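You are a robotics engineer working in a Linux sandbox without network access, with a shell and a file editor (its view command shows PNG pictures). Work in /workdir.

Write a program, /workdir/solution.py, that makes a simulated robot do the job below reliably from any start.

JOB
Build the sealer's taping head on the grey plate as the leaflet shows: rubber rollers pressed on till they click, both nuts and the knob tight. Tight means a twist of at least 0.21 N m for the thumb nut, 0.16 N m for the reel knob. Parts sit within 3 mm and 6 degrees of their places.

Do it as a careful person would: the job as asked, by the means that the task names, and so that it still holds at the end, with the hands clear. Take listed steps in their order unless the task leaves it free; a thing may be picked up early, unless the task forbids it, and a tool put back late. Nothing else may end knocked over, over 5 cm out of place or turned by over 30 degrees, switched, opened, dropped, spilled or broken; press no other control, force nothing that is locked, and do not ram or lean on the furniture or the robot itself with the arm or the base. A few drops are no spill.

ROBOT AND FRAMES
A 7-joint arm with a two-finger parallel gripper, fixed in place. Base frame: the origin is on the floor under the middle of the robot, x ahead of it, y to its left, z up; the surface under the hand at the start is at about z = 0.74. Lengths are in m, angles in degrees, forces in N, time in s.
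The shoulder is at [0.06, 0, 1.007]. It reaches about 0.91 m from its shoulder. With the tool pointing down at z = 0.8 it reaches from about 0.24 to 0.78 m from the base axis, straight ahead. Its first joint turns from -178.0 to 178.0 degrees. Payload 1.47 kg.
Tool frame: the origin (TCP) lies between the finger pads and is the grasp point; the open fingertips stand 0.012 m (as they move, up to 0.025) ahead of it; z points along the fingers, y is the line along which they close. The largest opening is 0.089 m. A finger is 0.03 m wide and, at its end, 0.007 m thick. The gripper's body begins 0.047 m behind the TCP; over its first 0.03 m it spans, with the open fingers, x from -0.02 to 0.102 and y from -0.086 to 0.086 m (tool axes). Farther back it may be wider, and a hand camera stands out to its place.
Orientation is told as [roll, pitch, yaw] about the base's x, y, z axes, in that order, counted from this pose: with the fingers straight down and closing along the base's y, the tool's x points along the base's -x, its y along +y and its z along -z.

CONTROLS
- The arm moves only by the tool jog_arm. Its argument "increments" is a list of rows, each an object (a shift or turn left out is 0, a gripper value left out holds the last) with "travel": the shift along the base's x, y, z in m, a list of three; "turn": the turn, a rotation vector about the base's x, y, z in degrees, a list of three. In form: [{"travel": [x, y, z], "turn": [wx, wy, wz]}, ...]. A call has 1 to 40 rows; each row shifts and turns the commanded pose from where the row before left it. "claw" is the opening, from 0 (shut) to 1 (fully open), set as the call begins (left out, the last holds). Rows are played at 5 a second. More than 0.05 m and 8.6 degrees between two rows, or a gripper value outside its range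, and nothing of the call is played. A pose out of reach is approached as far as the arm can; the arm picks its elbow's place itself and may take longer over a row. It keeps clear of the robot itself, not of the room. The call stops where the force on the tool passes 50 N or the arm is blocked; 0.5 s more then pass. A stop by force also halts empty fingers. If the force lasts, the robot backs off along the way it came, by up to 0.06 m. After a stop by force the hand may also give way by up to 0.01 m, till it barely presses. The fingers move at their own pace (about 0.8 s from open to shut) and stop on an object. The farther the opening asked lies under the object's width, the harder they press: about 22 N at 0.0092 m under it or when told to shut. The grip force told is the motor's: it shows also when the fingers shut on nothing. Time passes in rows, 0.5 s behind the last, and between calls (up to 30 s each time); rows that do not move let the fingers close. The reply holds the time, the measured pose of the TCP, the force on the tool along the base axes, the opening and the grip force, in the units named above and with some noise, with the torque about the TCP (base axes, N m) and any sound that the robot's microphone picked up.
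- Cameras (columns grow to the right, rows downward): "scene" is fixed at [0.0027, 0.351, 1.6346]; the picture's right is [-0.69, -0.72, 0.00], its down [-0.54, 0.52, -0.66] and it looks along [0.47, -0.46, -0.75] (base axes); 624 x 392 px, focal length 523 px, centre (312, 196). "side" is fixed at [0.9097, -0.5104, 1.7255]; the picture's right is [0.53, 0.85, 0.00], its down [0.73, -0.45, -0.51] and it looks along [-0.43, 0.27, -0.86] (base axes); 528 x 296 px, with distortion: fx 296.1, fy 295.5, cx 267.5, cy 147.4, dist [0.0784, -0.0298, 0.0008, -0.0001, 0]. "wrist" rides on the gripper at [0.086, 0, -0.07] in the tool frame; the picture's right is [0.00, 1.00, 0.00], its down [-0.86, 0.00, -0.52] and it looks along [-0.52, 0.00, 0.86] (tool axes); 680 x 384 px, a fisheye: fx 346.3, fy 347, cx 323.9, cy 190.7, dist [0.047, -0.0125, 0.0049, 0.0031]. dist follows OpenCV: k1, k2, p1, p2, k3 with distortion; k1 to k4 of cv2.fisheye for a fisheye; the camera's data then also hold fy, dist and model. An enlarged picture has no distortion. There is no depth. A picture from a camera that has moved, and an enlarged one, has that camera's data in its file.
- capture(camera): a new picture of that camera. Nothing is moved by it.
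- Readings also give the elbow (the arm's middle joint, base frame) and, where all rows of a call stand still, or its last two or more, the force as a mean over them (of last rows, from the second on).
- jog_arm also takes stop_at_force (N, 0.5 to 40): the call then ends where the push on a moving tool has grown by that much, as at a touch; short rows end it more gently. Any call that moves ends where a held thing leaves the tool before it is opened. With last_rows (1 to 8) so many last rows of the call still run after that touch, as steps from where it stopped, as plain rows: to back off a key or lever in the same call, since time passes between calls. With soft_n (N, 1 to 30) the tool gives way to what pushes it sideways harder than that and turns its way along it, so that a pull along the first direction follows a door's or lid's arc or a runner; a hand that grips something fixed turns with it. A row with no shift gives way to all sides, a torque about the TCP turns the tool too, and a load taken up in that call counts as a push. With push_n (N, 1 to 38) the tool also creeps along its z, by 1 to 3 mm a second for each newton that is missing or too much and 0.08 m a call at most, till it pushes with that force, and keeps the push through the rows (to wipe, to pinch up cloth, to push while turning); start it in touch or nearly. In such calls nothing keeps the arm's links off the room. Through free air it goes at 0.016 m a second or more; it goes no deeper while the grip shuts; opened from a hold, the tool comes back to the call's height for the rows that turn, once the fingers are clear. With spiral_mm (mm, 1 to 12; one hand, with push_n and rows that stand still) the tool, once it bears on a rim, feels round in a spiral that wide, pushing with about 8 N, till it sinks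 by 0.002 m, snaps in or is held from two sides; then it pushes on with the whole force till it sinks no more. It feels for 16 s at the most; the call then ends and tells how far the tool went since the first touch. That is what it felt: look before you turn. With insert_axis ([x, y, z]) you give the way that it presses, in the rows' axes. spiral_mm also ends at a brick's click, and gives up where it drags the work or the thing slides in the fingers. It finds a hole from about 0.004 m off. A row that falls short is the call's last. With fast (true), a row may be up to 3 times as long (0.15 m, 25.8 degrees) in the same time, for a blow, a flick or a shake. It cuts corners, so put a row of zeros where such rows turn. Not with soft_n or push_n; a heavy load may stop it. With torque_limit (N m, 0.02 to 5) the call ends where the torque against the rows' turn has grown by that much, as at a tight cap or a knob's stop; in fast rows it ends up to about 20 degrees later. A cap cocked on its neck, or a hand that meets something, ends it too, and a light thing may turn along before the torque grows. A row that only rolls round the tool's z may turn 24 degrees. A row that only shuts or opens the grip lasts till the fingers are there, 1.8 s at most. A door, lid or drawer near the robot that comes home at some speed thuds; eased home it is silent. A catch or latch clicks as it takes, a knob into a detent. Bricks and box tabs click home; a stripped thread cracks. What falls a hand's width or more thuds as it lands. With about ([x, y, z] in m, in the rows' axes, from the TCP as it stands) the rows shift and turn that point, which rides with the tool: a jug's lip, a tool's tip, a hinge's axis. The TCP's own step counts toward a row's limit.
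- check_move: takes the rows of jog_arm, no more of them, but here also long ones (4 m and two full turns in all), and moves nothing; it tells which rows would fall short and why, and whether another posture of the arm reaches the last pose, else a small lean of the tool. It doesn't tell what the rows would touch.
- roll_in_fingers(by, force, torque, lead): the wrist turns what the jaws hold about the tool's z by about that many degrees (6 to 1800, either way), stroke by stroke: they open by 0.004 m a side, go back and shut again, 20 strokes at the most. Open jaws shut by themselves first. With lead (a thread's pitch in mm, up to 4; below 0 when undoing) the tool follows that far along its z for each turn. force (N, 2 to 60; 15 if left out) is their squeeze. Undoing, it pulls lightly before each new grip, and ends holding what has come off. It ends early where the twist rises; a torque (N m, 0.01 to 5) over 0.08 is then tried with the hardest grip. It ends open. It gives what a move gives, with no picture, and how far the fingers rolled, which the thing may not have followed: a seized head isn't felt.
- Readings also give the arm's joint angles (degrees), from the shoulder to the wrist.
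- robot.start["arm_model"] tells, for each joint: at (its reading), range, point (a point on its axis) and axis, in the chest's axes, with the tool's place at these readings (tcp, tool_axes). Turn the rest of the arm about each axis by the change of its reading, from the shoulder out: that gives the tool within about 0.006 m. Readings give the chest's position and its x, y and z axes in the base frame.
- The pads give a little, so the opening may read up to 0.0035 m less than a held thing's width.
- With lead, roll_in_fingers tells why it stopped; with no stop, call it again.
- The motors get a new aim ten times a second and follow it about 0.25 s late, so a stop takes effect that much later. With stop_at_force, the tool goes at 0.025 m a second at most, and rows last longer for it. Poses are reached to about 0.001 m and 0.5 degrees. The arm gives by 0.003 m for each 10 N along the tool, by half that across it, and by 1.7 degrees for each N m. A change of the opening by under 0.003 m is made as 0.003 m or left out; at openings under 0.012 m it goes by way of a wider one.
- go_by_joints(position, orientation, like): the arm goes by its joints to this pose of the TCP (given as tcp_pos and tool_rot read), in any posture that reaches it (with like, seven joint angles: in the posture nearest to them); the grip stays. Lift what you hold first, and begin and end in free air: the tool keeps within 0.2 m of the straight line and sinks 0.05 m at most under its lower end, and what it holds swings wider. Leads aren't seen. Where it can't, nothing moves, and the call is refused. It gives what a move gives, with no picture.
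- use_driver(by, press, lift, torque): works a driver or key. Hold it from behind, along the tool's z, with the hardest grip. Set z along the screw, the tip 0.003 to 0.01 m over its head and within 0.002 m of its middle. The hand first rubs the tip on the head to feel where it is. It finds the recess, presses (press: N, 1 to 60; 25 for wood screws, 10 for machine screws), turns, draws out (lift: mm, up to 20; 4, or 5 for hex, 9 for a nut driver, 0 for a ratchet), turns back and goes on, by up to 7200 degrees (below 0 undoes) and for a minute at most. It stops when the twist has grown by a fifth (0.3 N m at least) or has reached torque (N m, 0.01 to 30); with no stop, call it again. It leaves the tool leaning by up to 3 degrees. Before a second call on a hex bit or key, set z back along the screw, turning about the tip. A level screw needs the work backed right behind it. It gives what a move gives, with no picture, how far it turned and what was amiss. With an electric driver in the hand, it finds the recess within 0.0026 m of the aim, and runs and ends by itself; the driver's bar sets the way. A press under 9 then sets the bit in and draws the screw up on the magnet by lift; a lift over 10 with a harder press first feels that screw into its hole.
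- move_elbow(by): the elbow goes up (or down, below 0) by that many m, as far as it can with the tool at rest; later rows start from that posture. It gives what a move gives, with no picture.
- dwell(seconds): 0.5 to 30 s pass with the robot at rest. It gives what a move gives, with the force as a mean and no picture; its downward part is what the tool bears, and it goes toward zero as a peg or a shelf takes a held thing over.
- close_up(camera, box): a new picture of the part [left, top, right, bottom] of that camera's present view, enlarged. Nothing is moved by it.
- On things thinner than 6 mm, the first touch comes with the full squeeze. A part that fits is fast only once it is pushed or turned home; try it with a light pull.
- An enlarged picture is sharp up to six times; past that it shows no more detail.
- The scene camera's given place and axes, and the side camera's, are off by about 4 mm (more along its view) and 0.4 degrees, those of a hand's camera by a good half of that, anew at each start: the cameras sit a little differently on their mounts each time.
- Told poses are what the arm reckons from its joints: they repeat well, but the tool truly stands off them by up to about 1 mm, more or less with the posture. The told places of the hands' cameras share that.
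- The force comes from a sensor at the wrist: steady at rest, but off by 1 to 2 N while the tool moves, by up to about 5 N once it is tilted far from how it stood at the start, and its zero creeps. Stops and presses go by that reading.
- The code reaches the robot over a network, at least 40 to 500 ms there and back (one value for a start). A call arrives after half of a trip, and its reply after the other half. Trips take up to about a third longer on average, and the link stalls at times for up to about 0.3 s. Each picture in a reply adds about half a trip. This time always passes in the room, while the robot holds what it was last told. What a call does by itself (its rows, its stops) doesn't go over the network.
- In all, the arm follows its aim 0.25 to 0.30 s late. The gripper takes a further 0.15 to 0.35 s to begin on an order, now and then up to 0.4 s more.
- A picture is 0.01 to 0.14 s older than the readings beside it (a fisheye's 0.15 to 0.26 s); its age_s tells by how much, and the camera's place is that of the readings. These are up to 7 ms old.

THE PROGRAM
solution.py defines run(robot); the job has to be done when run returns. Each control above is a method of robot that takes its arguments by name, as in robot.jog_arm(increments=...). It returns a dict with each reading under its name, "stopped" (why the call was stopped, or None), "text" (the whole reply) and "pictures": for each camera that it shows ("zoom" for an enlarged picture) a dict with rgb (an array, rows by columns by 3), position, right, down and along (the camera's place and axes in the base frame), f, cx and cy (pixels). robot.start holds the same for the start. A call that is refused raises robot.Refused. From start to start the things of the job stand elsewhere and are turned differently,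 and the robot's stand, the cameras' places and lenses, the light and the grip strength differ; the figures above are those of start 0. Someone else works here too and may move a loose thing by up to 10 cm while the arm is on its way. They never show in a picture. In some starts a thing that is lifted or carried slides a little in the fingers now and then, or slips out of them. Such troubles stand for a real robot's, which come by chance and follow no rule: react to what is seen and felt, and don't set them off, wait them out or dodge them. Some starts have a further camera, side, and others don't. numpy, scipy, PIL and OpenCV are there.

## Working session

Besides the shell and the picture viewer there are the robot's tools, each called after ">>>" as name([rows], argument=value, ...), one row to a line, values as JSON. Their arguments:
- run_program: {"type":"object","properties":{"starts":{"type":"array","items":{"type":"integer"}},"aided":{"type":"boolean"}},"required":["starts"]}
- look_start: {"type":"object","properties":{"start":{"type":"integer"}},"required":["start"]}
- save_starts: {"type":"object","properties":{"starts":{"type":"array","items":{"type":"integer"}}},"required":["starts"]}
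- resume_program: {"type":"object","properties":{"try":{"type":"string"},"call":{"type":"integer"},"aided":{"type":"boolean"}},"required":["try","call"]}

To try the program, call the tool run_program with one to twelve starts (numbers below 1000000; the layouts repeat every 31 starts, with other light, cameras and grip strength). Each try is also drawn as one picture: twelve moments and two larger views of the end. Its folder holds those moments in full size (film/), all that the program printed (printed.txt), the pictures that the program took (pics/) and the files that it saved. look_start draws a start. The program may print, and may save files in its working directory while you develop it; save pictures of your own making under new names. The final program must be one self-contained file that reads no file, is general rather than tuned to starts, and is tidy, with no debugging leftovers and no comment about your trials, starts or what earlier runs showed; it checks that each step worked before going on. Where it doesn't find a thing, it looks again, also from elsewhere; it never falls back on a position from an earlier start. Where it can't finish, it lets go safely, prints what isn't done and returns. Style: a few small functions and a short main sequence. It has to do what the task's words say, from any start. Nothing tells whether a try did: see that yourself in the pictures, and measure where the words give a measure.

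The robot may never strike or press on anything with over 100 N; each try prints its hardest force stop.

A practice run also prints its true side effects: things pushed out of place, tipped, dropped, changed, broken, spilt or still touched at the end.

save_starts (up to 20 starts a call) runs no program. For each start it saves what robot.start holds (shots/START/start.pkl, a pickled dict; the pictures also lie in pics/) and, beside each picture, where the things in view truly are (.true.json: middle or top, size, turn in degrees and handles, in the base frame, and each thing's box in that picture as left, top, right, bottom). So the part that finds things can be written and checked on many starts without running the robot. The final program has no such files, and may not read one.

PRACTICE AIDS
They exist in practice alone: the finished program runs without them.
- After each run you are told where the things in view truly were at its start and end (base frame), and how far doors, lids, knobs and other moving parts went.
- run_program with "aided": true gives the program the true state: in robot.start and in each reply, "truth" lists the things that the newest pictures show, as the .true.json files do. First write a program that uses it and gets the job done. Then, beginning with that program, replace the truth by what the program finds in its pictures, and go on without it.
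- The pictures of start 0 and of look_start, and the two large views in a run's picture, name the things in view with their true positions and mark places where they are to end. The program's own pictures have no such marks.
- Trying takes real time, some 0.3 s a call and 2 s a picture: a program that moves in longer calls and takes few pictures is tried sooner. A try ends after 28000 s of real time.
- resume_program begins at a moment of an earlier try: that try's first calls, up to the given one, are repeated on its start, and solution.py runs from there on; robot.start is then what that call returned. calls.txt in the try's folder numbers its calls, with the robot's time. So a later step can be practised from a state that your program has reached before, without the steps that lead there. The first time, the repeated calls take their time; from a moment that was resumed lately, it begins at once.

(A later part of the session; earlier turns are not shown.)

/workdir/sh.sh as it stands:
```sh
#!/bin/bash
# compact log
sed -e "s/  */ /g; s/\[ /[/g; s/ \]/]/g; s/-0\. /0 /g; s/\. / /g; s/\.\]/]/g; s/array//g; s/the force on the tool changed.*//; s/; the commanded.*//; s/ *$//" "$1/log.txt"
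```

View /workdir/tmp/m.png

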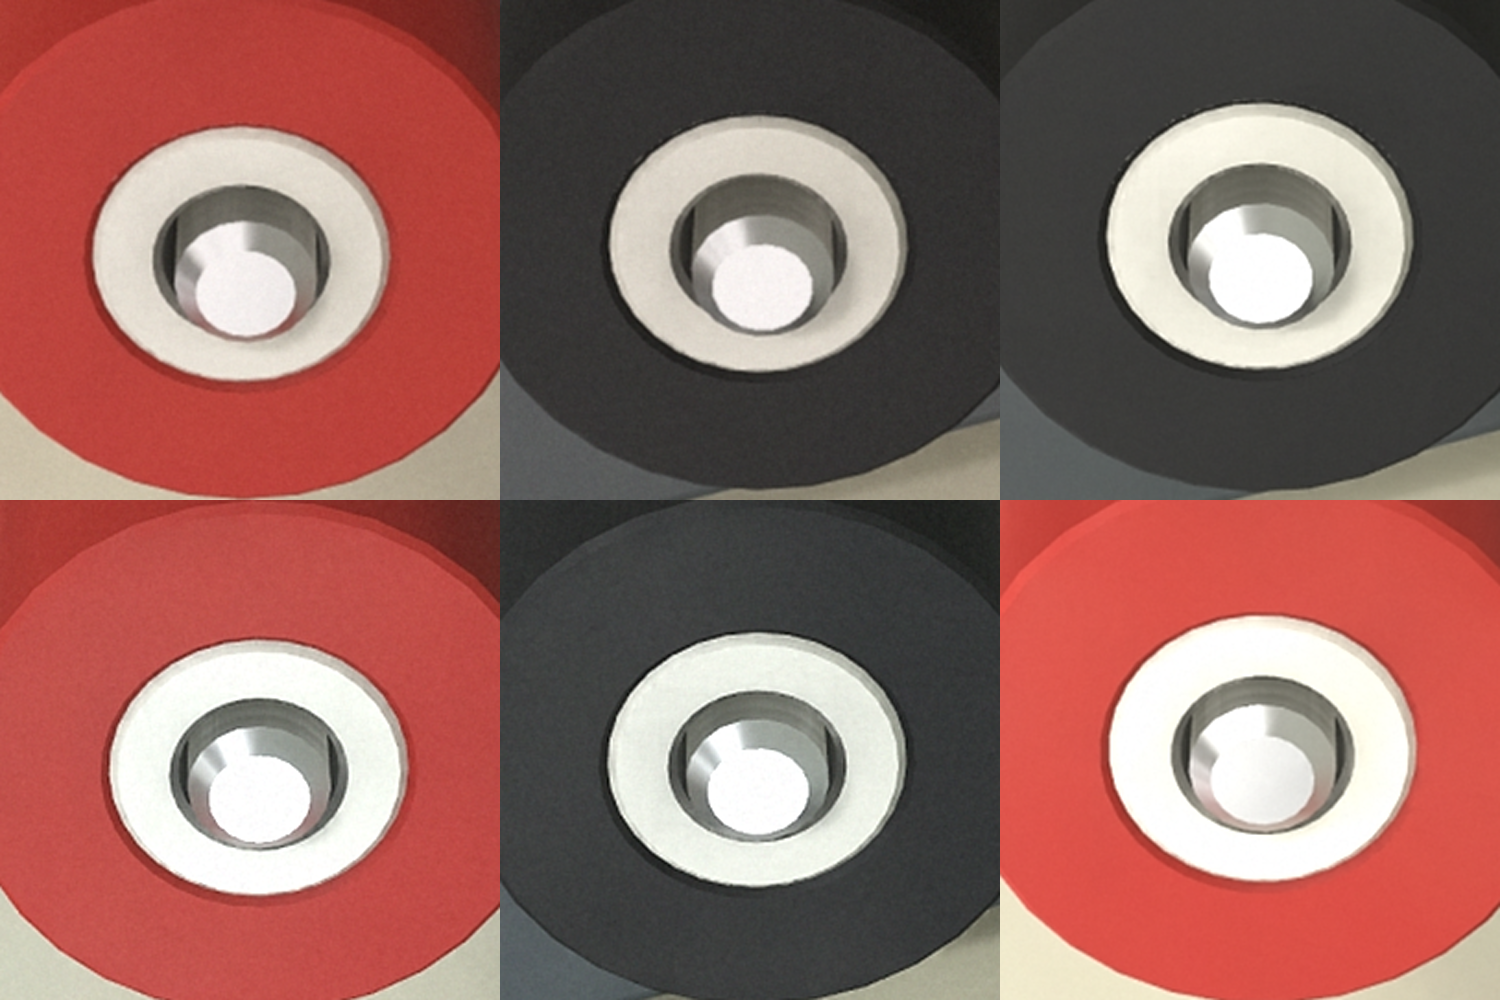

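View /workdir/tmp/leaf.png

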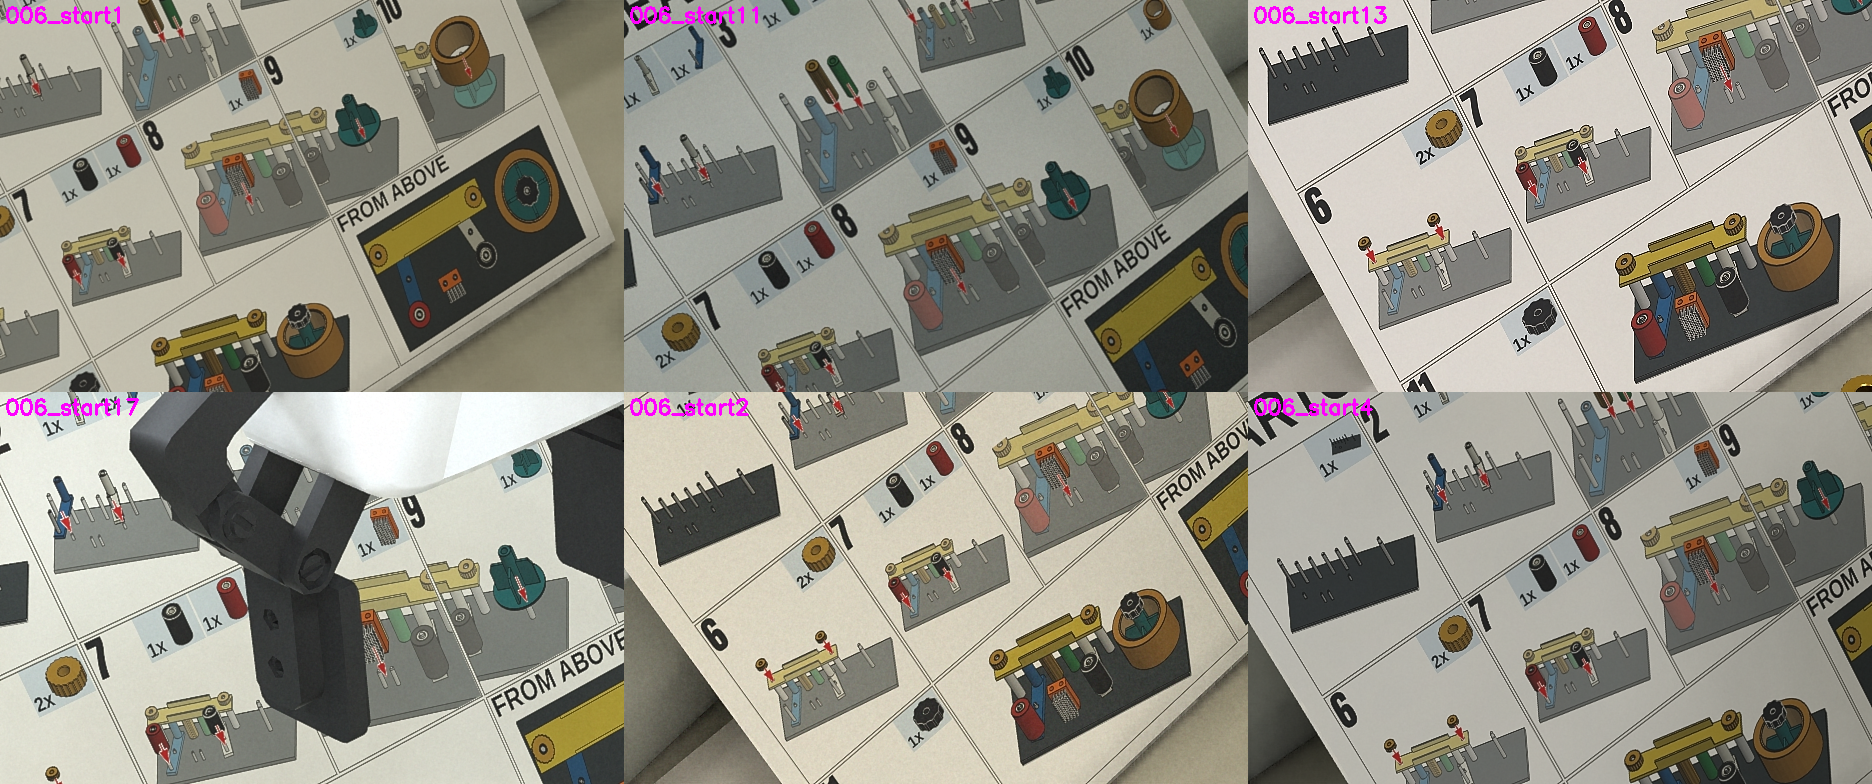

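```bash
cd /workdir; ./sh.sh runs/038_start250 | head -3 | cut -c1-150; ls runs/038_start250/film | head -20; ls runs/038_start250/pics | sed -n '60,75p'
```

```text
 45 table [652.2 -18.3 740 0 0 0.5] [6.5 -12.7] 15
 45 locate plate [(1.99, ([535.7, -15.5, 749.5]), 1), (1.35, ([535.7, -49.9, 749.6]), 0), (1.32, ([535.8, -33.2, 749.6]), 0)] TRUE [1.8 -3.1 -0.8] til
 58 calib [3.3 1.2 0.1 -0.7 -0.1 -0.1] mount [1.7 1 -1.8 -0.3 0 0.1] 0.57>0.60
00_0s.png
01_41s.png
02_73s.png
03_144s.png
04_200s.png
05_277s.png
06_343s.png
07_472s.png
08_649s.png
09_842s.png
10_935s.png
11_1079s.png
124_zoom.png
130_zoom.json
130_zoom.png
134_zoom.json
134_zoom.png
139_zoom.json
139_zoom.png
142_zoom.json
142_zoom.png
152_wrist.json
152_wrist.png
155_wrist.json
155_wrist.png
159_wrist.json
159_wrist.png
162_wrist.json
```

View /workdir/runs/038_start250/film.png

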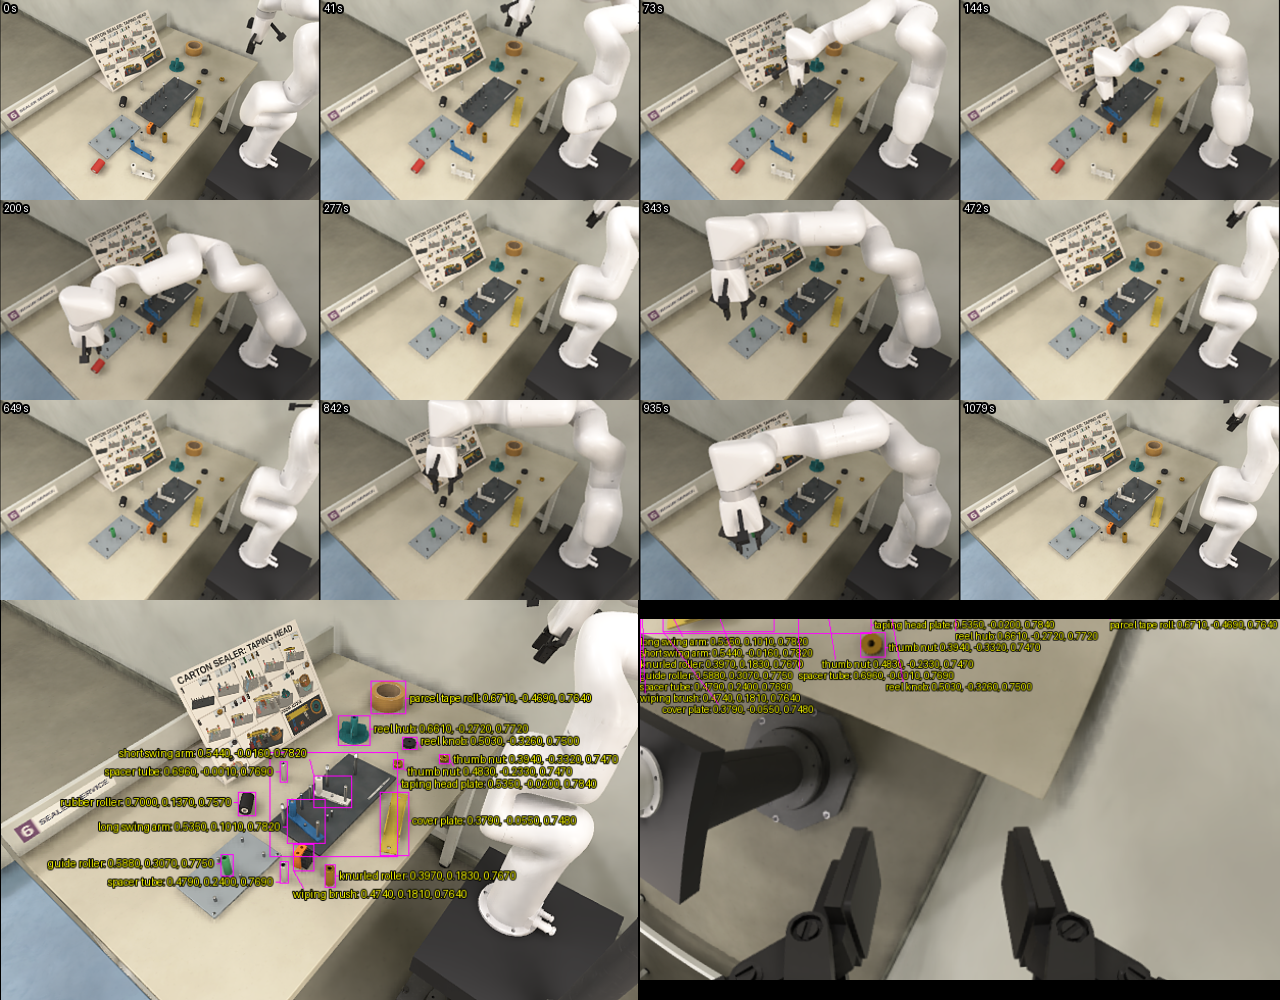

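```bash
cd /workdir && ls && wc -l v_*.py m_*.py && cat build.sh
```

```text
base.py
br.sh
build.sh
dims.py
geo.py
m_act.py
m_arm.py
m_bench.py
m_plan.py
off.py
old1
old2
old3
old4
old6
pics
runs
sh.sh
shots
solution.py
start0
t_aid.py
t_common.py
t_drop.py
t_e1.py
t_e10.py
t_e11.py
t_e12.py
t_e2.py
t_e3.py
t_e4.py
t_e5.py
t_e6.py
t_e7.py
t_e8.py
t_e9.py
t_log.py
t_res.py
t_skip.py
t_survey.py
tmp
tools.py
v_core.py
v_find.py
v_fit.py
v_parts.py
v_search.py
  135 v_core.py
   86 v_find.py
  139 v_fit.py
   51 v_parts.py
  244 v_search.py
  297 m_act.py
  150 m_arm.py
  194 m_bench.py
  217 m_plan.py
 1513 total
#!/bin/bash
cd /workdir; cat v_core.py v_parts.py v_fit.py v_find.py v_search.py m_arm.py m_plan.py m_bench.py m_act.py "$@" > solution.py; python3 -c "import ast;ast.parse(open('solution.py').read())"
```

```bash
cd /workdir && cat m_plan.py
```

```text
# ---------------------------------------------------------------- planning grasps

PAD, CARRY = 11 * MM, TABLE + 0.115
ANY = tuple(range(0, 360, 15))
Grip = namedtuple('Grip', 'frame width spare shift', defaults=(16 * MM, 0))
Plan = namedtuple('Plan', 'grip place tool goal')


def across(height, width, spins=(0,), aside=0):
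    """Grips that close across a part's axis (mm, degrees)."""
    return [Grip(pose((0, 0, height * MM), (0, 0, spin)) @ DOWN @ pose((0, aside * MM, 0)), width * MM) for spin in spins]


def endwise(length):
    return [Grip(pose((0, 0, length / 2 * MM), (90, 0, 0)), length * MM)]


def tube_grips(length, width):
    return endwise(length) + across(length / 2, width)


GRIPS = {'long arm': across(45, 18, ANY), 'short arm': across(45, 18, ANY), 'knurled roller': across(44, 22),
         'guide roller': across(44, 19), 'spacer': across(47, 16), 'cover': across(13.5, 40, (0, 180)), 'nut': across(14, 27.5),
         'red roller': across(37, 34), 'black roller': across(37, 34), 'brush': across(37, 34, (90, 270)),
         'hub': across(58, 22, ANY), 'tape': across(41, 19, aside=44.5) + across(41, 19, aside=-44.5), 'knob': across(16, 39)}
OTHER_GRIPS = {'knurled roller': tube_grips(55, 22), 'guide roller': tube_grips(55, 19), 'spacer': tube_grips(58, 16),
               'red roller': tube_grips(50, 34), 'black roller': tube_grips(50, 34),
               'nut': endwise(14.7) + across(10, 27.5), 'knob': endwise(19.7) + across(13, 39),
               'brush': endwise(48) + across(37, 34, aside=-8) + across(37, 34, (180,), 8),
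               'cover': across(18, 3, (0, 180), 18.5) + across(18, 3, (0, 180), -18.5)}
TO_LET_GO = 8 * MM


def awkward_grips(kind):
    """Grips for a part that has fallen or is hemmed in: the fingers open less, and may stand to one side."""
    return [grip._replace(spare=10 * MM, shift=shift * MM) for grip in GRIPS[kind] + OTHER_GRIPS.get(kind, []) for shift in (0, -7, 7)]


def likenesses(kind):
    """The turns that leave a part as it was."""
    spins = [pose(turn=(0, 0, spin)) for spin in (ANY if kind in ROUND else [0])]
    end_for_end = pose((0, 0, SHAPES[kind][0].z0 + SHAPES[kind][0].z1), (0, 180, 0))
    return spins + [spin @ end_for_end for spin in spins if kind in TUBES + ('tape', 'brush')]


@cache
def hand_boxes(opening):
    """Middles and half sizes of boxes around the hand, in the tool frame; the first two are the fingertips."""
    wide = opening / 2 / MM + 45
    solids = finger_solids(opening) + [box(-20, 20, -wide, wide, -77, -47), box(0, 118, -30, 30, -125, -50),
                                       box(-40, 40, -65, 65, -170, -77), box(-68, 0, -28, 28, -155, -78),
                                       box(-48, 48, -48, 48, -290, -170)]
    return np.array([[(s.x, s.y, (s.z0 + s.z1) / 2), (s.a, s.b, (s.z1 - s.z0) / 2)] for s in solids]).transpose(1, 0, 2)


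def undersides(tool, opening):
    """How low each of the hand's boxes comes."""
    middles, halves = hand_boxes(opening)
    return apply(tool, middles)[:, 2] - halves @ abs(tool[2, :3])


def gap(tool, opening, points):
    """The distance from the hand to the nearest of the points (30 mm at most)."""
    middles, halves = hand_boxes(opening)
    local = apply(inv(tool), points)
    local = local[((local > (middles - halves).min(0) - 0.03) & (local < (middles + halves).max(0) + 0.03)).all(1)]
    return np.linalg.norm(np.maximum(abs(local[:, None] - middles) - halves, 0), axis=2).min(initial=0.03)


def forearm_gap(arm, joints, points):
    """The room around the forearm and the wrist's housing, taken as a row of balls."""
    _, pivots, axes = arm.forward(joints)
    middles = pivots[5] - np.vstack([np.outer(np.linspace(0, 0.3, 7), axes[4]), np.outer((-0.04, 0.04), axes[5])])
    tall = points[points[:, 2] > middles[:, 2].min() - 0.09]
    return min(middles[:, 2].min() - TABLE, np.linalg.norm(tall[:, None] - middles, axis=2).min(initial=1)) - 0.06


def tilt(T):
    return np.degrees(np.arccos(min(abs(T[2, 2]), 1)))


def merit(arm, tool, opening, points, floor):
    """How good a pose is to take or leave a part in (roomy, upright, easy to reach); not above zero if it won't do."""
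    room = undersides(tool, opening)[2:].min() - floor - 2 * MM
    room = room > 0 and min(room, gap(tool, opening, points[points[:, 2] > floor + MM]))
    joints = [arm.solve(raised(tool, height)) for height in (0, CARRY - floor + 0.015)] if room > 1.5 * MM else [None]
    if any(q is None for q in joints) or abs(joints[0] - joints[1]).max() > 50 or forearm_gap(arm, joints[0], points) < 5 * MM:
        return 0
    strain = 0.3 * tilt(tool) + 40 * abs(tool[2, 1]) + (joints[0][4] / 50) ** 2 + (joints[0][6] / 70) ** 2
    return 30 + 12 * np.log(min(room, 12 * MM) / MM) - strain


def clear_of_floors(hold, width, rests):
    """The tool's pose on a part, slid along the pads till the fingers clear the floor in each rest; None if it leans too far."""
    for place, floor in rests:
        tool = place @ hold
        if tool[2, 2] > -0.45 or abs(tool[2, 1]) > 0.55:
            return None
        up = tool[2, :3] * (1, 0, 1)
        hold = hold @ pose(up / (up @ up) * max(floor - undersides(tool, width)[:2].min(), 0))
    return hold if all(undersides(place @ hold, width)[2:].min() > floor + 4 * MM for place, floor in rests) else None


def grasps(arm, thing, grips, leans, goal, points):
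    """The ways to take a part that will also do for leaving it as it rests in the goal, each with its worth."""
    floor, later = bottom(thing.kind, thing.pose), (goal, bottom(thing.kind, goal))
    places, higher = [thing.pose @ likeness for likeness in likenesses(thing.kind)], points[points[:, 2] > floor + MM]
    for grip, lean in product(grips, leans):
        reach, opening = finger_reach(grip.width), grip.width + grip.spare
        centred = grip.frame @ pose(turn=(0, lean, 0)) @ pose((grip.shift, 0, PAD - reach))
        for place in places:
            hold = clear_of_floors(centred, grip.width, [later, (place, floor + 2 * MM)])
            if hold is None:
                continue
            x, _, z = apply(inv(hold), grip.frame[:3, 3])
            depth, tool = min(0.015 - abs(x), reach - z, 8 * MM) / MM, place @ hold
            if depth > -1 and gap(hold, opening, cloud(thing.kind)) > MM and gap(tool, grip.width, higher) > 2 * MM:
                value = merit(arm, tool, opening, points, floor) * ((depth + 1.5) / 9.5) ** 0.3
                if value > 0:
                    yield value / (1 + sum(abs(tool - other).max() < 0.3 for other in thing.shunned)), Plan(grip, place, tool, None)


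def best_goal(arm, kind, grip, held, goals, points, suits=lambda index: True):
    """The merit of the best suitable goal for a part that is held in this way, and that goal."""
    values = [merit(arm, goal @ inv(held), grip.width + TO_LET_GO, points, bottom(kind, goal)) for goal in goals]
    return next(((values[k], goals[k]) for k in np.argsort(values)[::-1] if values[k] > 0 and suits(k)), (0, None))


def plan(arm, thing, grips, leans, goals, points, suits=lambda index: True):
    """The best way to take a part and bring it to one of the goals, or None."""
    ways = sorted(grasps(arm, thing, grips, leans, goals[0], points), key=lambda pair: -pair[0]) if goals else []
    found, record = None, 0
    for value, way in ways[:30]:
        if value > record + 2:
            other, goal = best_goal(arm, thing.kind, way.grip, inv(way.tool) @ way.place, goals, points, suits)
            if min(value, other) > record:
                found, record = way._replace(goal=goal), min(value, other)
    return found


def ways_to_rest(kind):
    return sorted(RESTS.get(kind, [UPRIGHT]) + [(0, -90, 0)] * (kind in ROUND), key=np.linalg.norm)


def free_places(arm, kind, turn, table, points):
    """Poses for a part on bare table, well inside its edges and within easy reach."""
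    def leeway(spots):
        return np.minimum(taken.query(spots[:, :2])[0], table.margin(spots) - 0.04)

    taken, spots, goals = cKDTree(points[:, :2]), np.insert(np.mgrid[-1:1:0.015, -1:1:0.015].reshape(2, -1).T, 2, TABLE, 1), []
    spots = spots[abs(np.hypot(*(spots - arm.shoulder)[:, :2].T) - 0.48) < 0.17]
    worth = leeway(spots)
    for _ in range(6):
        spot = spots[worth.argmax()]
        worth[np.linalg.norm(spots - spot, axis=1) < 0.08] = -1
        goals += [pose(spot, (0, 0, yaw)) @ resting(kind, turn) for yaw in range(0, 360, 30)]
    rooms = [leeway(apply(goal, some(cloud(kind), 200))).min() for goal in goals]
    return [goal for goal, room in zip(goals, rooms) if room > np.clip(max(rooms) - 4 * MM, 5 * MM, 18 * MM)]


def plan_regrasp(arm, thing, table, points, seats):
    """A way to stand a part up ready for its seat; or to put it where it can be turned on from; or just to move it."""
    def leads_on(goal):
        moved = Thing(kind, goal)
        if goal[2, 2] > 0.99:
            return not seats or plan(arm, moved, GRIPS[kind], [0], seats, points)
        grips, then, least = (GRIPS[kind], UPRIGHT, 25) if goal[2, 2] > -0.99 else (awkward_grips(kind), LYING, 15)
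        return any(value > least for value, _ in grasps(arm, moved, grips, (30, -30, 60, -60), resting(kind, then), points))

    kind = thing.kind
    for choosy, turn in product((True, False), ways_to_rest(kind)):
        goals = free_places(arm, kind, turn, table, points)
        suits = cache(lambda index: not choosy or leads_on(goals[index]))
        for grips, every in ((GRIPS[kind], 10 if any(turn) else 5), (awkward_grips(kind), 15)):
            found = plan(arm, thing, grips, range(-180, 180, every), goals, points, suits)
            if found:
                return found
    return None


def plan_drag(arm, thing, table, points):
    """The pose for the closed fingertips on top of a part (None if there is none), and the shift that takes it into the open."""
    def openness(shift):
        room = sum(min(higher.query(thing.outline + part * shift)[0].min(), 0.03) for part in (0.2, 0.6, 1))
        return room + min(table.margin(thing.middle + shift), 0.06) - max(np.linalg.norm(thing.middle + shift - arm.shoulder), 0.8)

    higher = cKDTree(points[points[:, 2] > bottom(thing.kind, thing.pose) + MM])
    shift = max((apply(pose(turn=(0, 0, yaw)), (0.05, 0, 0)) for yaw in ANY), key=openness)
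    crest = thing.points[thing.points[:, 2] > thing.points[:, 2].max() - MM]
    distances = np.linalg.norm(crest - arm.shoulder, axis=1)
    spot = crest[distances < distances.min() + 8 * MM].mean(0)
    tools = [pose(spot, (0, 0, spin)) @ DOWN @ pose(turn=(0, lean, 0)) @ pose((0.015 * (lean > 0), 0, -finger_reach(0)))
             for spin, lean in product(ANY, (0, 25, 50))]
    value, tool = top((min(merit(arm, at, 0, points, TABLE) for at in (tool, pose(shift) @ tool)), tool) for tool in tools)
    return tool if value > 0 else None, shift


# ---------------------------------------------------------------- the leaflet's steps

Step = namedtuple('Step', 'kind base seat tip yaws')


def step(kind, at, height, tip, yaws=ANY, base='plate'):
    """A part, its seat on the plate or on an arm (mm), the height of the pin's tip, and the turns that it may have."""
    return Step(kind, base, pose(np.array([*at, height]) * MM), (tip - height) * MM, yaws)


STEPS = [step('long arm', ROW[1], DECK, 68, [-99]), step('short arm', ROW[4], DECK, 68, [-78]),
         step('knurled roller', ROW[2], DECK, 68), step('guide roller', ROW[3], DECK, 68),
         step('spacer', ROW[0], DECK, 88), step('spacer', ROW[5], DECK, 88),
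         step('cover', (-62.65, 45), DECK + 58, 88, [0, 180]),
         step('nut', ROW[0], DECK + 63, 88), step('nut', ROW[5], DECK + 63, 88),
         step('red roller', (92, 0), 7.3, 60, base='long arm'), step('black roller', (74, 0), 7.3, 60, base='short arm'),
         step('brush', (-63.7, -30), DECK, 36, [0]), step('hub', SPINDLE, DECK, 87, [0, 90, 180, 270]),
         step('tape', SPINDLE, DECK + 3, DECK + 45), step('knob', SPINDLE, DECK + 64, 87)]
```

```bash
cd /workdir && cat m_act.py
```

```text
# ---------------------------------------------------------------- handling the parts

TORQUES = {'nut': 0.32, 'knob': 0.25}
PITCH = 1.25
NUDGES = [(0, 0), (-1, 0), (0, 0), (1, 0), (-0.5, 1), (-0.5, -1), (-2, 0), (1, 1), (1, -1), (-1.5, 1.5), (-1.5, -1.5), (2, 0), (0, 2), (0, -2)]
PARTLY = 0.33  # the share of its edges that a picture must bear out of a thing that is half covered


def confirm(bench, thing, reaches):
    """Look closely at a resting part and correct its pose; returns the correction."""
    def fitted(guess, reaches=(7, 4, 2.5, 1.5)):
        return settle(guess, [view], bench.hand.mount, bench.others(thing), reaches)

    kind, view = thing.kind, bench.hand.look_closely(thing.outline)
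    share, found = fitted(thing, reaches)
    if share < 0.65:
        borne, nearby = top(map(fitted, round_about(kind, thing.pose, 11 * MM)))
        share, found = (borne, nearby) if borne > max(share + 0.15, 0.55) else (share, found)
    if kind in CAPS and tilt(thing.pose) < 45:
        borne, overturned = fitted(Thing(kind, found.pose @ pose((0, 0, SHAPES[kind][0].z1), OVERTURNED)))
        share, found = (borne, overturned) if borne > share + 0.1 else (share, found)
    if share < enough(kind):
        bench.lose(thing)
        raise Trouble(f'the {kind} is not where it was')
    change, as_planned = found.pose @ inv(thing.pose), found.is_like(thing)
    thing.pose = found.pose
    if not as_planned:
        raise Trouble(f'the {kind} has shifted')
    return change


def take(bench, thing, way):
    """Take hold of a part, looking at it on the way down and again before the fingers close."""
    hand, (grip, place, tool, _) = bench.hand, way
    thing.sure, thing.shunned = False, thing.shunned + [tool]
    hand.grip(grip.width + grip.spare)
    bench.travel(raised(tool, 0.08))
    for reaches in ((6, 4, 2.5, 1.5), (3, 2, 1.5)):
        change = confirm(bench, thing, reaches)
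        place, tool = change @ place, change @ tool
        hand.reach(raised(tool, hand.aim[2, 3] - tool[2, 3]), stop_at_force=6)
        hand.reach(tool, stop_at_force=6)
    hand.grip(0)
    if abs(hand.opening - grip.width + MM) > 4 * MM:
        raise Trouble(f'the fingers did not close on the {thing.kind}')
    bench.load, bench.grip, bench.held = thing, grip, inv(hand.pose) @ place
    bench.held[1, 3] -= (bench.held @ grip.frame)[1, 3]
    thing.sure, thing.shunned = True, thing.shunned[:-1]


def look_at_load(bench, target):
    """Measure how the part sits in the fingers, where it may have slid; returns the view, which also shows the target."""
    hand, thing = bench.hand, bench.load
    thing.pose, pads = hand.pose @ bench.held, hand.pose @ pose((0, 0, finger_reach(hand.opening) - PAD))
    view = hand.look_closely(np.vstack([thing.outline, target]))
    place, _, share = fit([view], hand.mount, thing, (1, 0.5, 0.15, 0.3, 0.4, 0.4), (3, 2, 1.2, 0.8), pivot=pads)
    share += 0.1
    for down, turn in ((0, 0), (6, 0), (3, 9), (3, -9), (12, 0), (6, 20), (6, -20)):
        guess = Thing(thing.kind, pads @ pose((0, 0, down * MM), (0, turn, 0)) @ inv(pads) @ thing.pose)
        slid, _, borne = fit([view], hand.mount, guess, (3, 0.5, 4, 0.5, 6, 1), (7, 4, 2.5, 1.5, 1, 0.8), pivot=pads)
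        if borne > share:
            place, share = slid, borne
    thing.pose, bench.held = place, inv(hand.pose) @ place
    return view


def let_go(bench):
    if bench.load:
        bench.load.pose = bench.hand.pose @ bench.held
    opening = bench.grip.width if bench.load else bench.hand.opening
    bench.load = None
    bench.hand.grip(opening + TO_LET_GO)


def set_down(bench, goal):
    """Stand or lay the held part on the table."""
    hand, thing = bench.hand, bench.load
    bench.travel(raised(goal @ inv(bench.held), 0.04))
    look_at_load(bench, goal[:3, 3])
    tool = goal @ inv(bench.held)
    hand.reach(raised(tool, 0.02), stop_at_force=6)
    hand.move(raised(tool, -0.005), stride=0.003, stop_at_force=4)
    if hand.pose[2, 3] > tool[2, 3] + 8 * MM:
        raise Trouble('something is in the way on the table')
    let_go(bench)
    thing.pose = goal
    bench.rise()


def take_aim(bench, step, seat):
    """From just over the pin, measure the part and its base; returns whether the base was clearly seen there."""
    hand, base = bench.hand, bench.get(step.base)
    hover = raised(base.pose @ seat @ inv(bench.held), step.tip + 0.018)
    if np.hypot(*(hover - hand.aim)[:2, 3]) < 0.02:
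        hand.reach(hover)
    else:
        bench.travel(hover)
    view = look_at_load(bench, raised(base.pose @ seat, step.tip - 0.015)[:3, 3])
    spread = (1, 1, 0.03, 0.01, 0.01, 0.1 if step.base == 'plate' else 1)
    place, _, share = fit([view], hand.mount, base, spread, (3, 2, 1, 0.7), bench.others(base))
    if share > PARTLY:
        bench.follow(base, place)
    return share > 0.45


def holds_fast(hand):
    """Try the held part with a light pull."""
    return bool(hand.move(raised(hand.aim, 5 * MM), stride=MM, stop_at_force=4))


def thread_takes(hand):
    """Give a nut its first part of a turn; returns whether it then holds."""
    turn = min(150, hand.arm.high[6] - hand.joints[6])
    hand.move(hand.aim @ pose((0, 0, PITCH * MM * turn / 360), (0, 0, turn)), torque_limit=0.1)
    return holds_fast(hand)


def put_on(bench, step, goal):
    """Bring the held part down over its pin till it sits or its thread has taken, a little aside after each miss; returns its seat."""
    hand, base = bench.hand, bench.get(step.base)
    seat, threaded = inv(base.pose) @ goal, step.kind in CAPS
    short = 9 * MM if step.base == 'plate' else 20 * MM
    for _ in range(7):
        if not take_aim(bench, step, seat) or bench.misses % 5 == 4:
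            bench.find_plate_again()
            take_aim(bench, step, seat)
        nudge = np.multiply(NUDGES[bench.misses % len(NUDGES)], 0.9 if threaded else 1.5)
        tool, hand.sounds = nudged(base.pose @ seat @ inv(bench.held), (*nudge, 0)), ''
        if threaded and (tilt(tool) > 3 or abs(bench.held[0, 3]) > 3 * MM):
            raise Trouble(f'the {step.kind} sits askew in the fingers')
        bench.misses += 1
        hand.reach(raised(tool, step.tip + 3 * MM))
        hand.move(raised(tool, -4 * MM), stride=0.005, stop_at_force=8 if threaded else 10)
        if hand.pose[2, 3] - tool[2, 3] < short and (not threaded or thread_takes(hand)):
            bench.misses = 0
            return base.pose @ seat
        hand.move(raised(hand.aim, tool[2, 3] + step.tip + 0.018 - hand.aim[2, 3]), stride=0.005, stop_at_force=20)
    raise Trouble(f'the {step.kind} does not go on')


def tighten(hand, kind):
    """Roll a nut down its thread; returns whether it came tight."""
    for _ in range(8):
        stopped = hand.do('roll_in_fingers', by=1800, force=20, torque=TORQUES[kind], lead=PITCH)
        if stopped:
            felt = re.search(r'(\d+\.\d+) N m', stopped)
            return float(felt[1]) > 0.8 * TORQUES[kind] if felt else 'torque asked for' in stopped
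    return False


def press_home(hand, goal):
    """Press a rubber roller down with the fingertips, astride its pin; returns whether it clicked."""
    spin, opening = np.degrees(np.arctan2(-hand.aim[0, 1], hand.aim[1, 1])), 0.014
    tool = pose(goal[:3, 3] + (0, 0, 0.05 + finger_reach(opening)), (0, 0, spin)) @ DOWN
    for _ in range(2):
        if 'snap' not in hand.sounds:
            hand.reach(raised(hand.aim, tool[2, 3] + 0.025 - hand.aim[2, 3]))
            hand.grip(opening)
            hand.reach(raised(tool, 0.025))
            hand.move(raised(tool, -0.018), stride=0.002, stop_at_force=36)
    return 'snap' in hand.sounds


def height_over_seat(bench, thing, goal):
    """Look at a part that was let go; returns how far it stands proud, or None if it is not on its pin."""
    bench.hand.reach(raised(bench.hand.aim, 0.05))
    thing.pose = goal
    view = bench.hand.look_closely(thing.outline)
    fits = [fit([view], bench.hand.mount, Thing(thing.kind, raised(goal, height)), (0.5, 0.5, 3, 0.3, 0.3, 1), (4, 3, 2, 1.5),
                bench.others(thing)) for height in (0, 8 * MM)]
    place, _, share = max(fits, key=lambda result: result[2])
    return place[2, 3] - goal[2, 3] if share > PARTLY else None


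def fix_in_place(bench, step, thing, goal):
    """Put the held part on, fasten it and check it; returns whether it is fitted."""
    hand, again = bench.hand, np.linalg.norm(thing.pose[:3, 3] - goal[:3, 3]) < 0.016
    if not (again and holds_fast(hand)):
        goal = put_on(bench, step, goal)
    firm = step.kind in CAPS and tighten(hand, step.kind)
    let_go(bench)
    firm = firm or step.base != 'plate' and press_home(hand, goal)
    height = height_over_seat(bench, thing, goal)
    if height is None and not firm:
        bench.lose(thing)
        raise Trouble(f'the {step.kind} is not on its pin')
    thing.fitted = (firm or step.kind not in CAPS) and (again or (height or 0) < 3.5 * MM)
    if not thing.fitted:
        thing.pose = raised(goal, height)
    return thing.fitted


def is_there(bench, thing):
    """Make sure of a part before it is taken; one that isn't seen, or has foiled many grasps, is looked for anew."""
    if len(thing.shunned) > 3 or not (thing.sure or bench.examine(thing)):
        bench.lose(thing)
    return thing in bench.things


def drag_clear(bench, thing):
    """Draw a part that the fingers can't get round a little way over the table, under their tips."""
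    hand, (tool, shift) = bench.hand, plan_drag(bench.arm, thing, bench.table, bench.obstacles(thing))
    if tool is not None:
        hand.grip(0)
        bench.travel(raised(tool, 0.015))
        if hand.move(raised(tool, -5 * MM), stride=0.003, stop_at_force=4):
            hand.move(pose(shift) @ hand.aim, stride=0.004, push_n=5, insert_axis=[0, 0, -1])
        bench.rise()


def make_ready(bench, thing, seats):
    """Move a part to where it can be taken upright, or else a loose neighbour out of its way."""
    near = cKDTree(thing.points)
    distance = {other: near.query(other.points)[0].min() for other in bench.things if other.kind in GRIPS and not other.fitted}
    for part in sorted(distance, key=distance.get):
        if distance[part] < 0.05 and is_there(bench, part):
            way = plan_regrasp(bench.arm, part, bench.table, bench.obstacles(part), seats * (part is thing))
            if way:
                take(bench, part, way)
                return set_down(bench, way.goal)
    drag_clear(bench, thing)
    bench.lose(thing)
    raise Trouble(f'there is no room to take the {thing.kind}')


def fit_part(bench, step):
    """One try at a step; returns whether the part is fitted."""
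    thing, base = bench.spare(step.kind), bench.get(step.base)
    if not (thing and is_there(bench, thing)):
        return False
    seats = [base.pose @ step.seat @ pose(turn=(0, 0, yaw)) for yaw in step.yaws]
    way = plan(bench.arm, thing, GRIPS[thing.kind], [0], seats, bench.obstacles(thing))
    if not way:
        make_ready(bench, thing, seats)
        return False
    take(bench, thing, way)
    return fix_in_place(bench, step, thing, way.goal)


def lower(bench):
    """Bring the held part straight down till it touches."""
    drop = bench.carried(bench.hand.aim)[:, 2].min() - TABLE
    bench.hand.move(raised(bench.hand.aim, -drop), stop_at_force=4)


def recover(bench):
    """After a trouble: put down what is still held, or look for what has fallen."""
    hand, thing = bench.hand, bench.load
    if thing and hand.reading['grip_force'] > 3 and hand.opening > bench.grip.width / 2:
        points = bench.obstacles(thing)
        for turn in ways_to_rest(thing.kind):
            goals = free_places(bench.arm, thing.kind, turn, bench.table, points)
            value, goal = best_goal(bench.arm, thing.kind, bench.grip, bench.held, goals, points)
            if value > 0:
                return set_down(bench, goal)
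        lower(bench)
    let_go(bench)
    if thing:
        bench.lose(thing)
    bench.rise()


def give_up(bench):
    """Leave what is still held straight below, and draw the hand up."""
    with suppress(Trouble):
        if bench.load:
            lower(bench)
        let_go(bench)
        bench.rise()


def keep_trying(bench, action, tries):
    """Whether an action came off, with the bench put in order after each trouble."""
    troubled = False
    for _ in range(tries):
        try:
            if troubled:
                recover(bench)
            troubled = False
            if action() in (None, True):
                return True
        except (Trouble, ValueError) as why:
            print('trouble:', why)
            troubled = True
    return False


def run(robot):
    bench, left = Bench(robot), list(STEPS)
    if keep_trying(bench, bench.survey, 3):
        while left and keep_trying(bench, lambda: fit_part(bench, left[0]), 20):
            left.pop(0)
    if not keep_trying(bench, lambda: recover(bench), 3):
        give_up(bench)
    print('not done: ' + ', '.join(step.kind for step in left) if left else 'the taping head is built')
```

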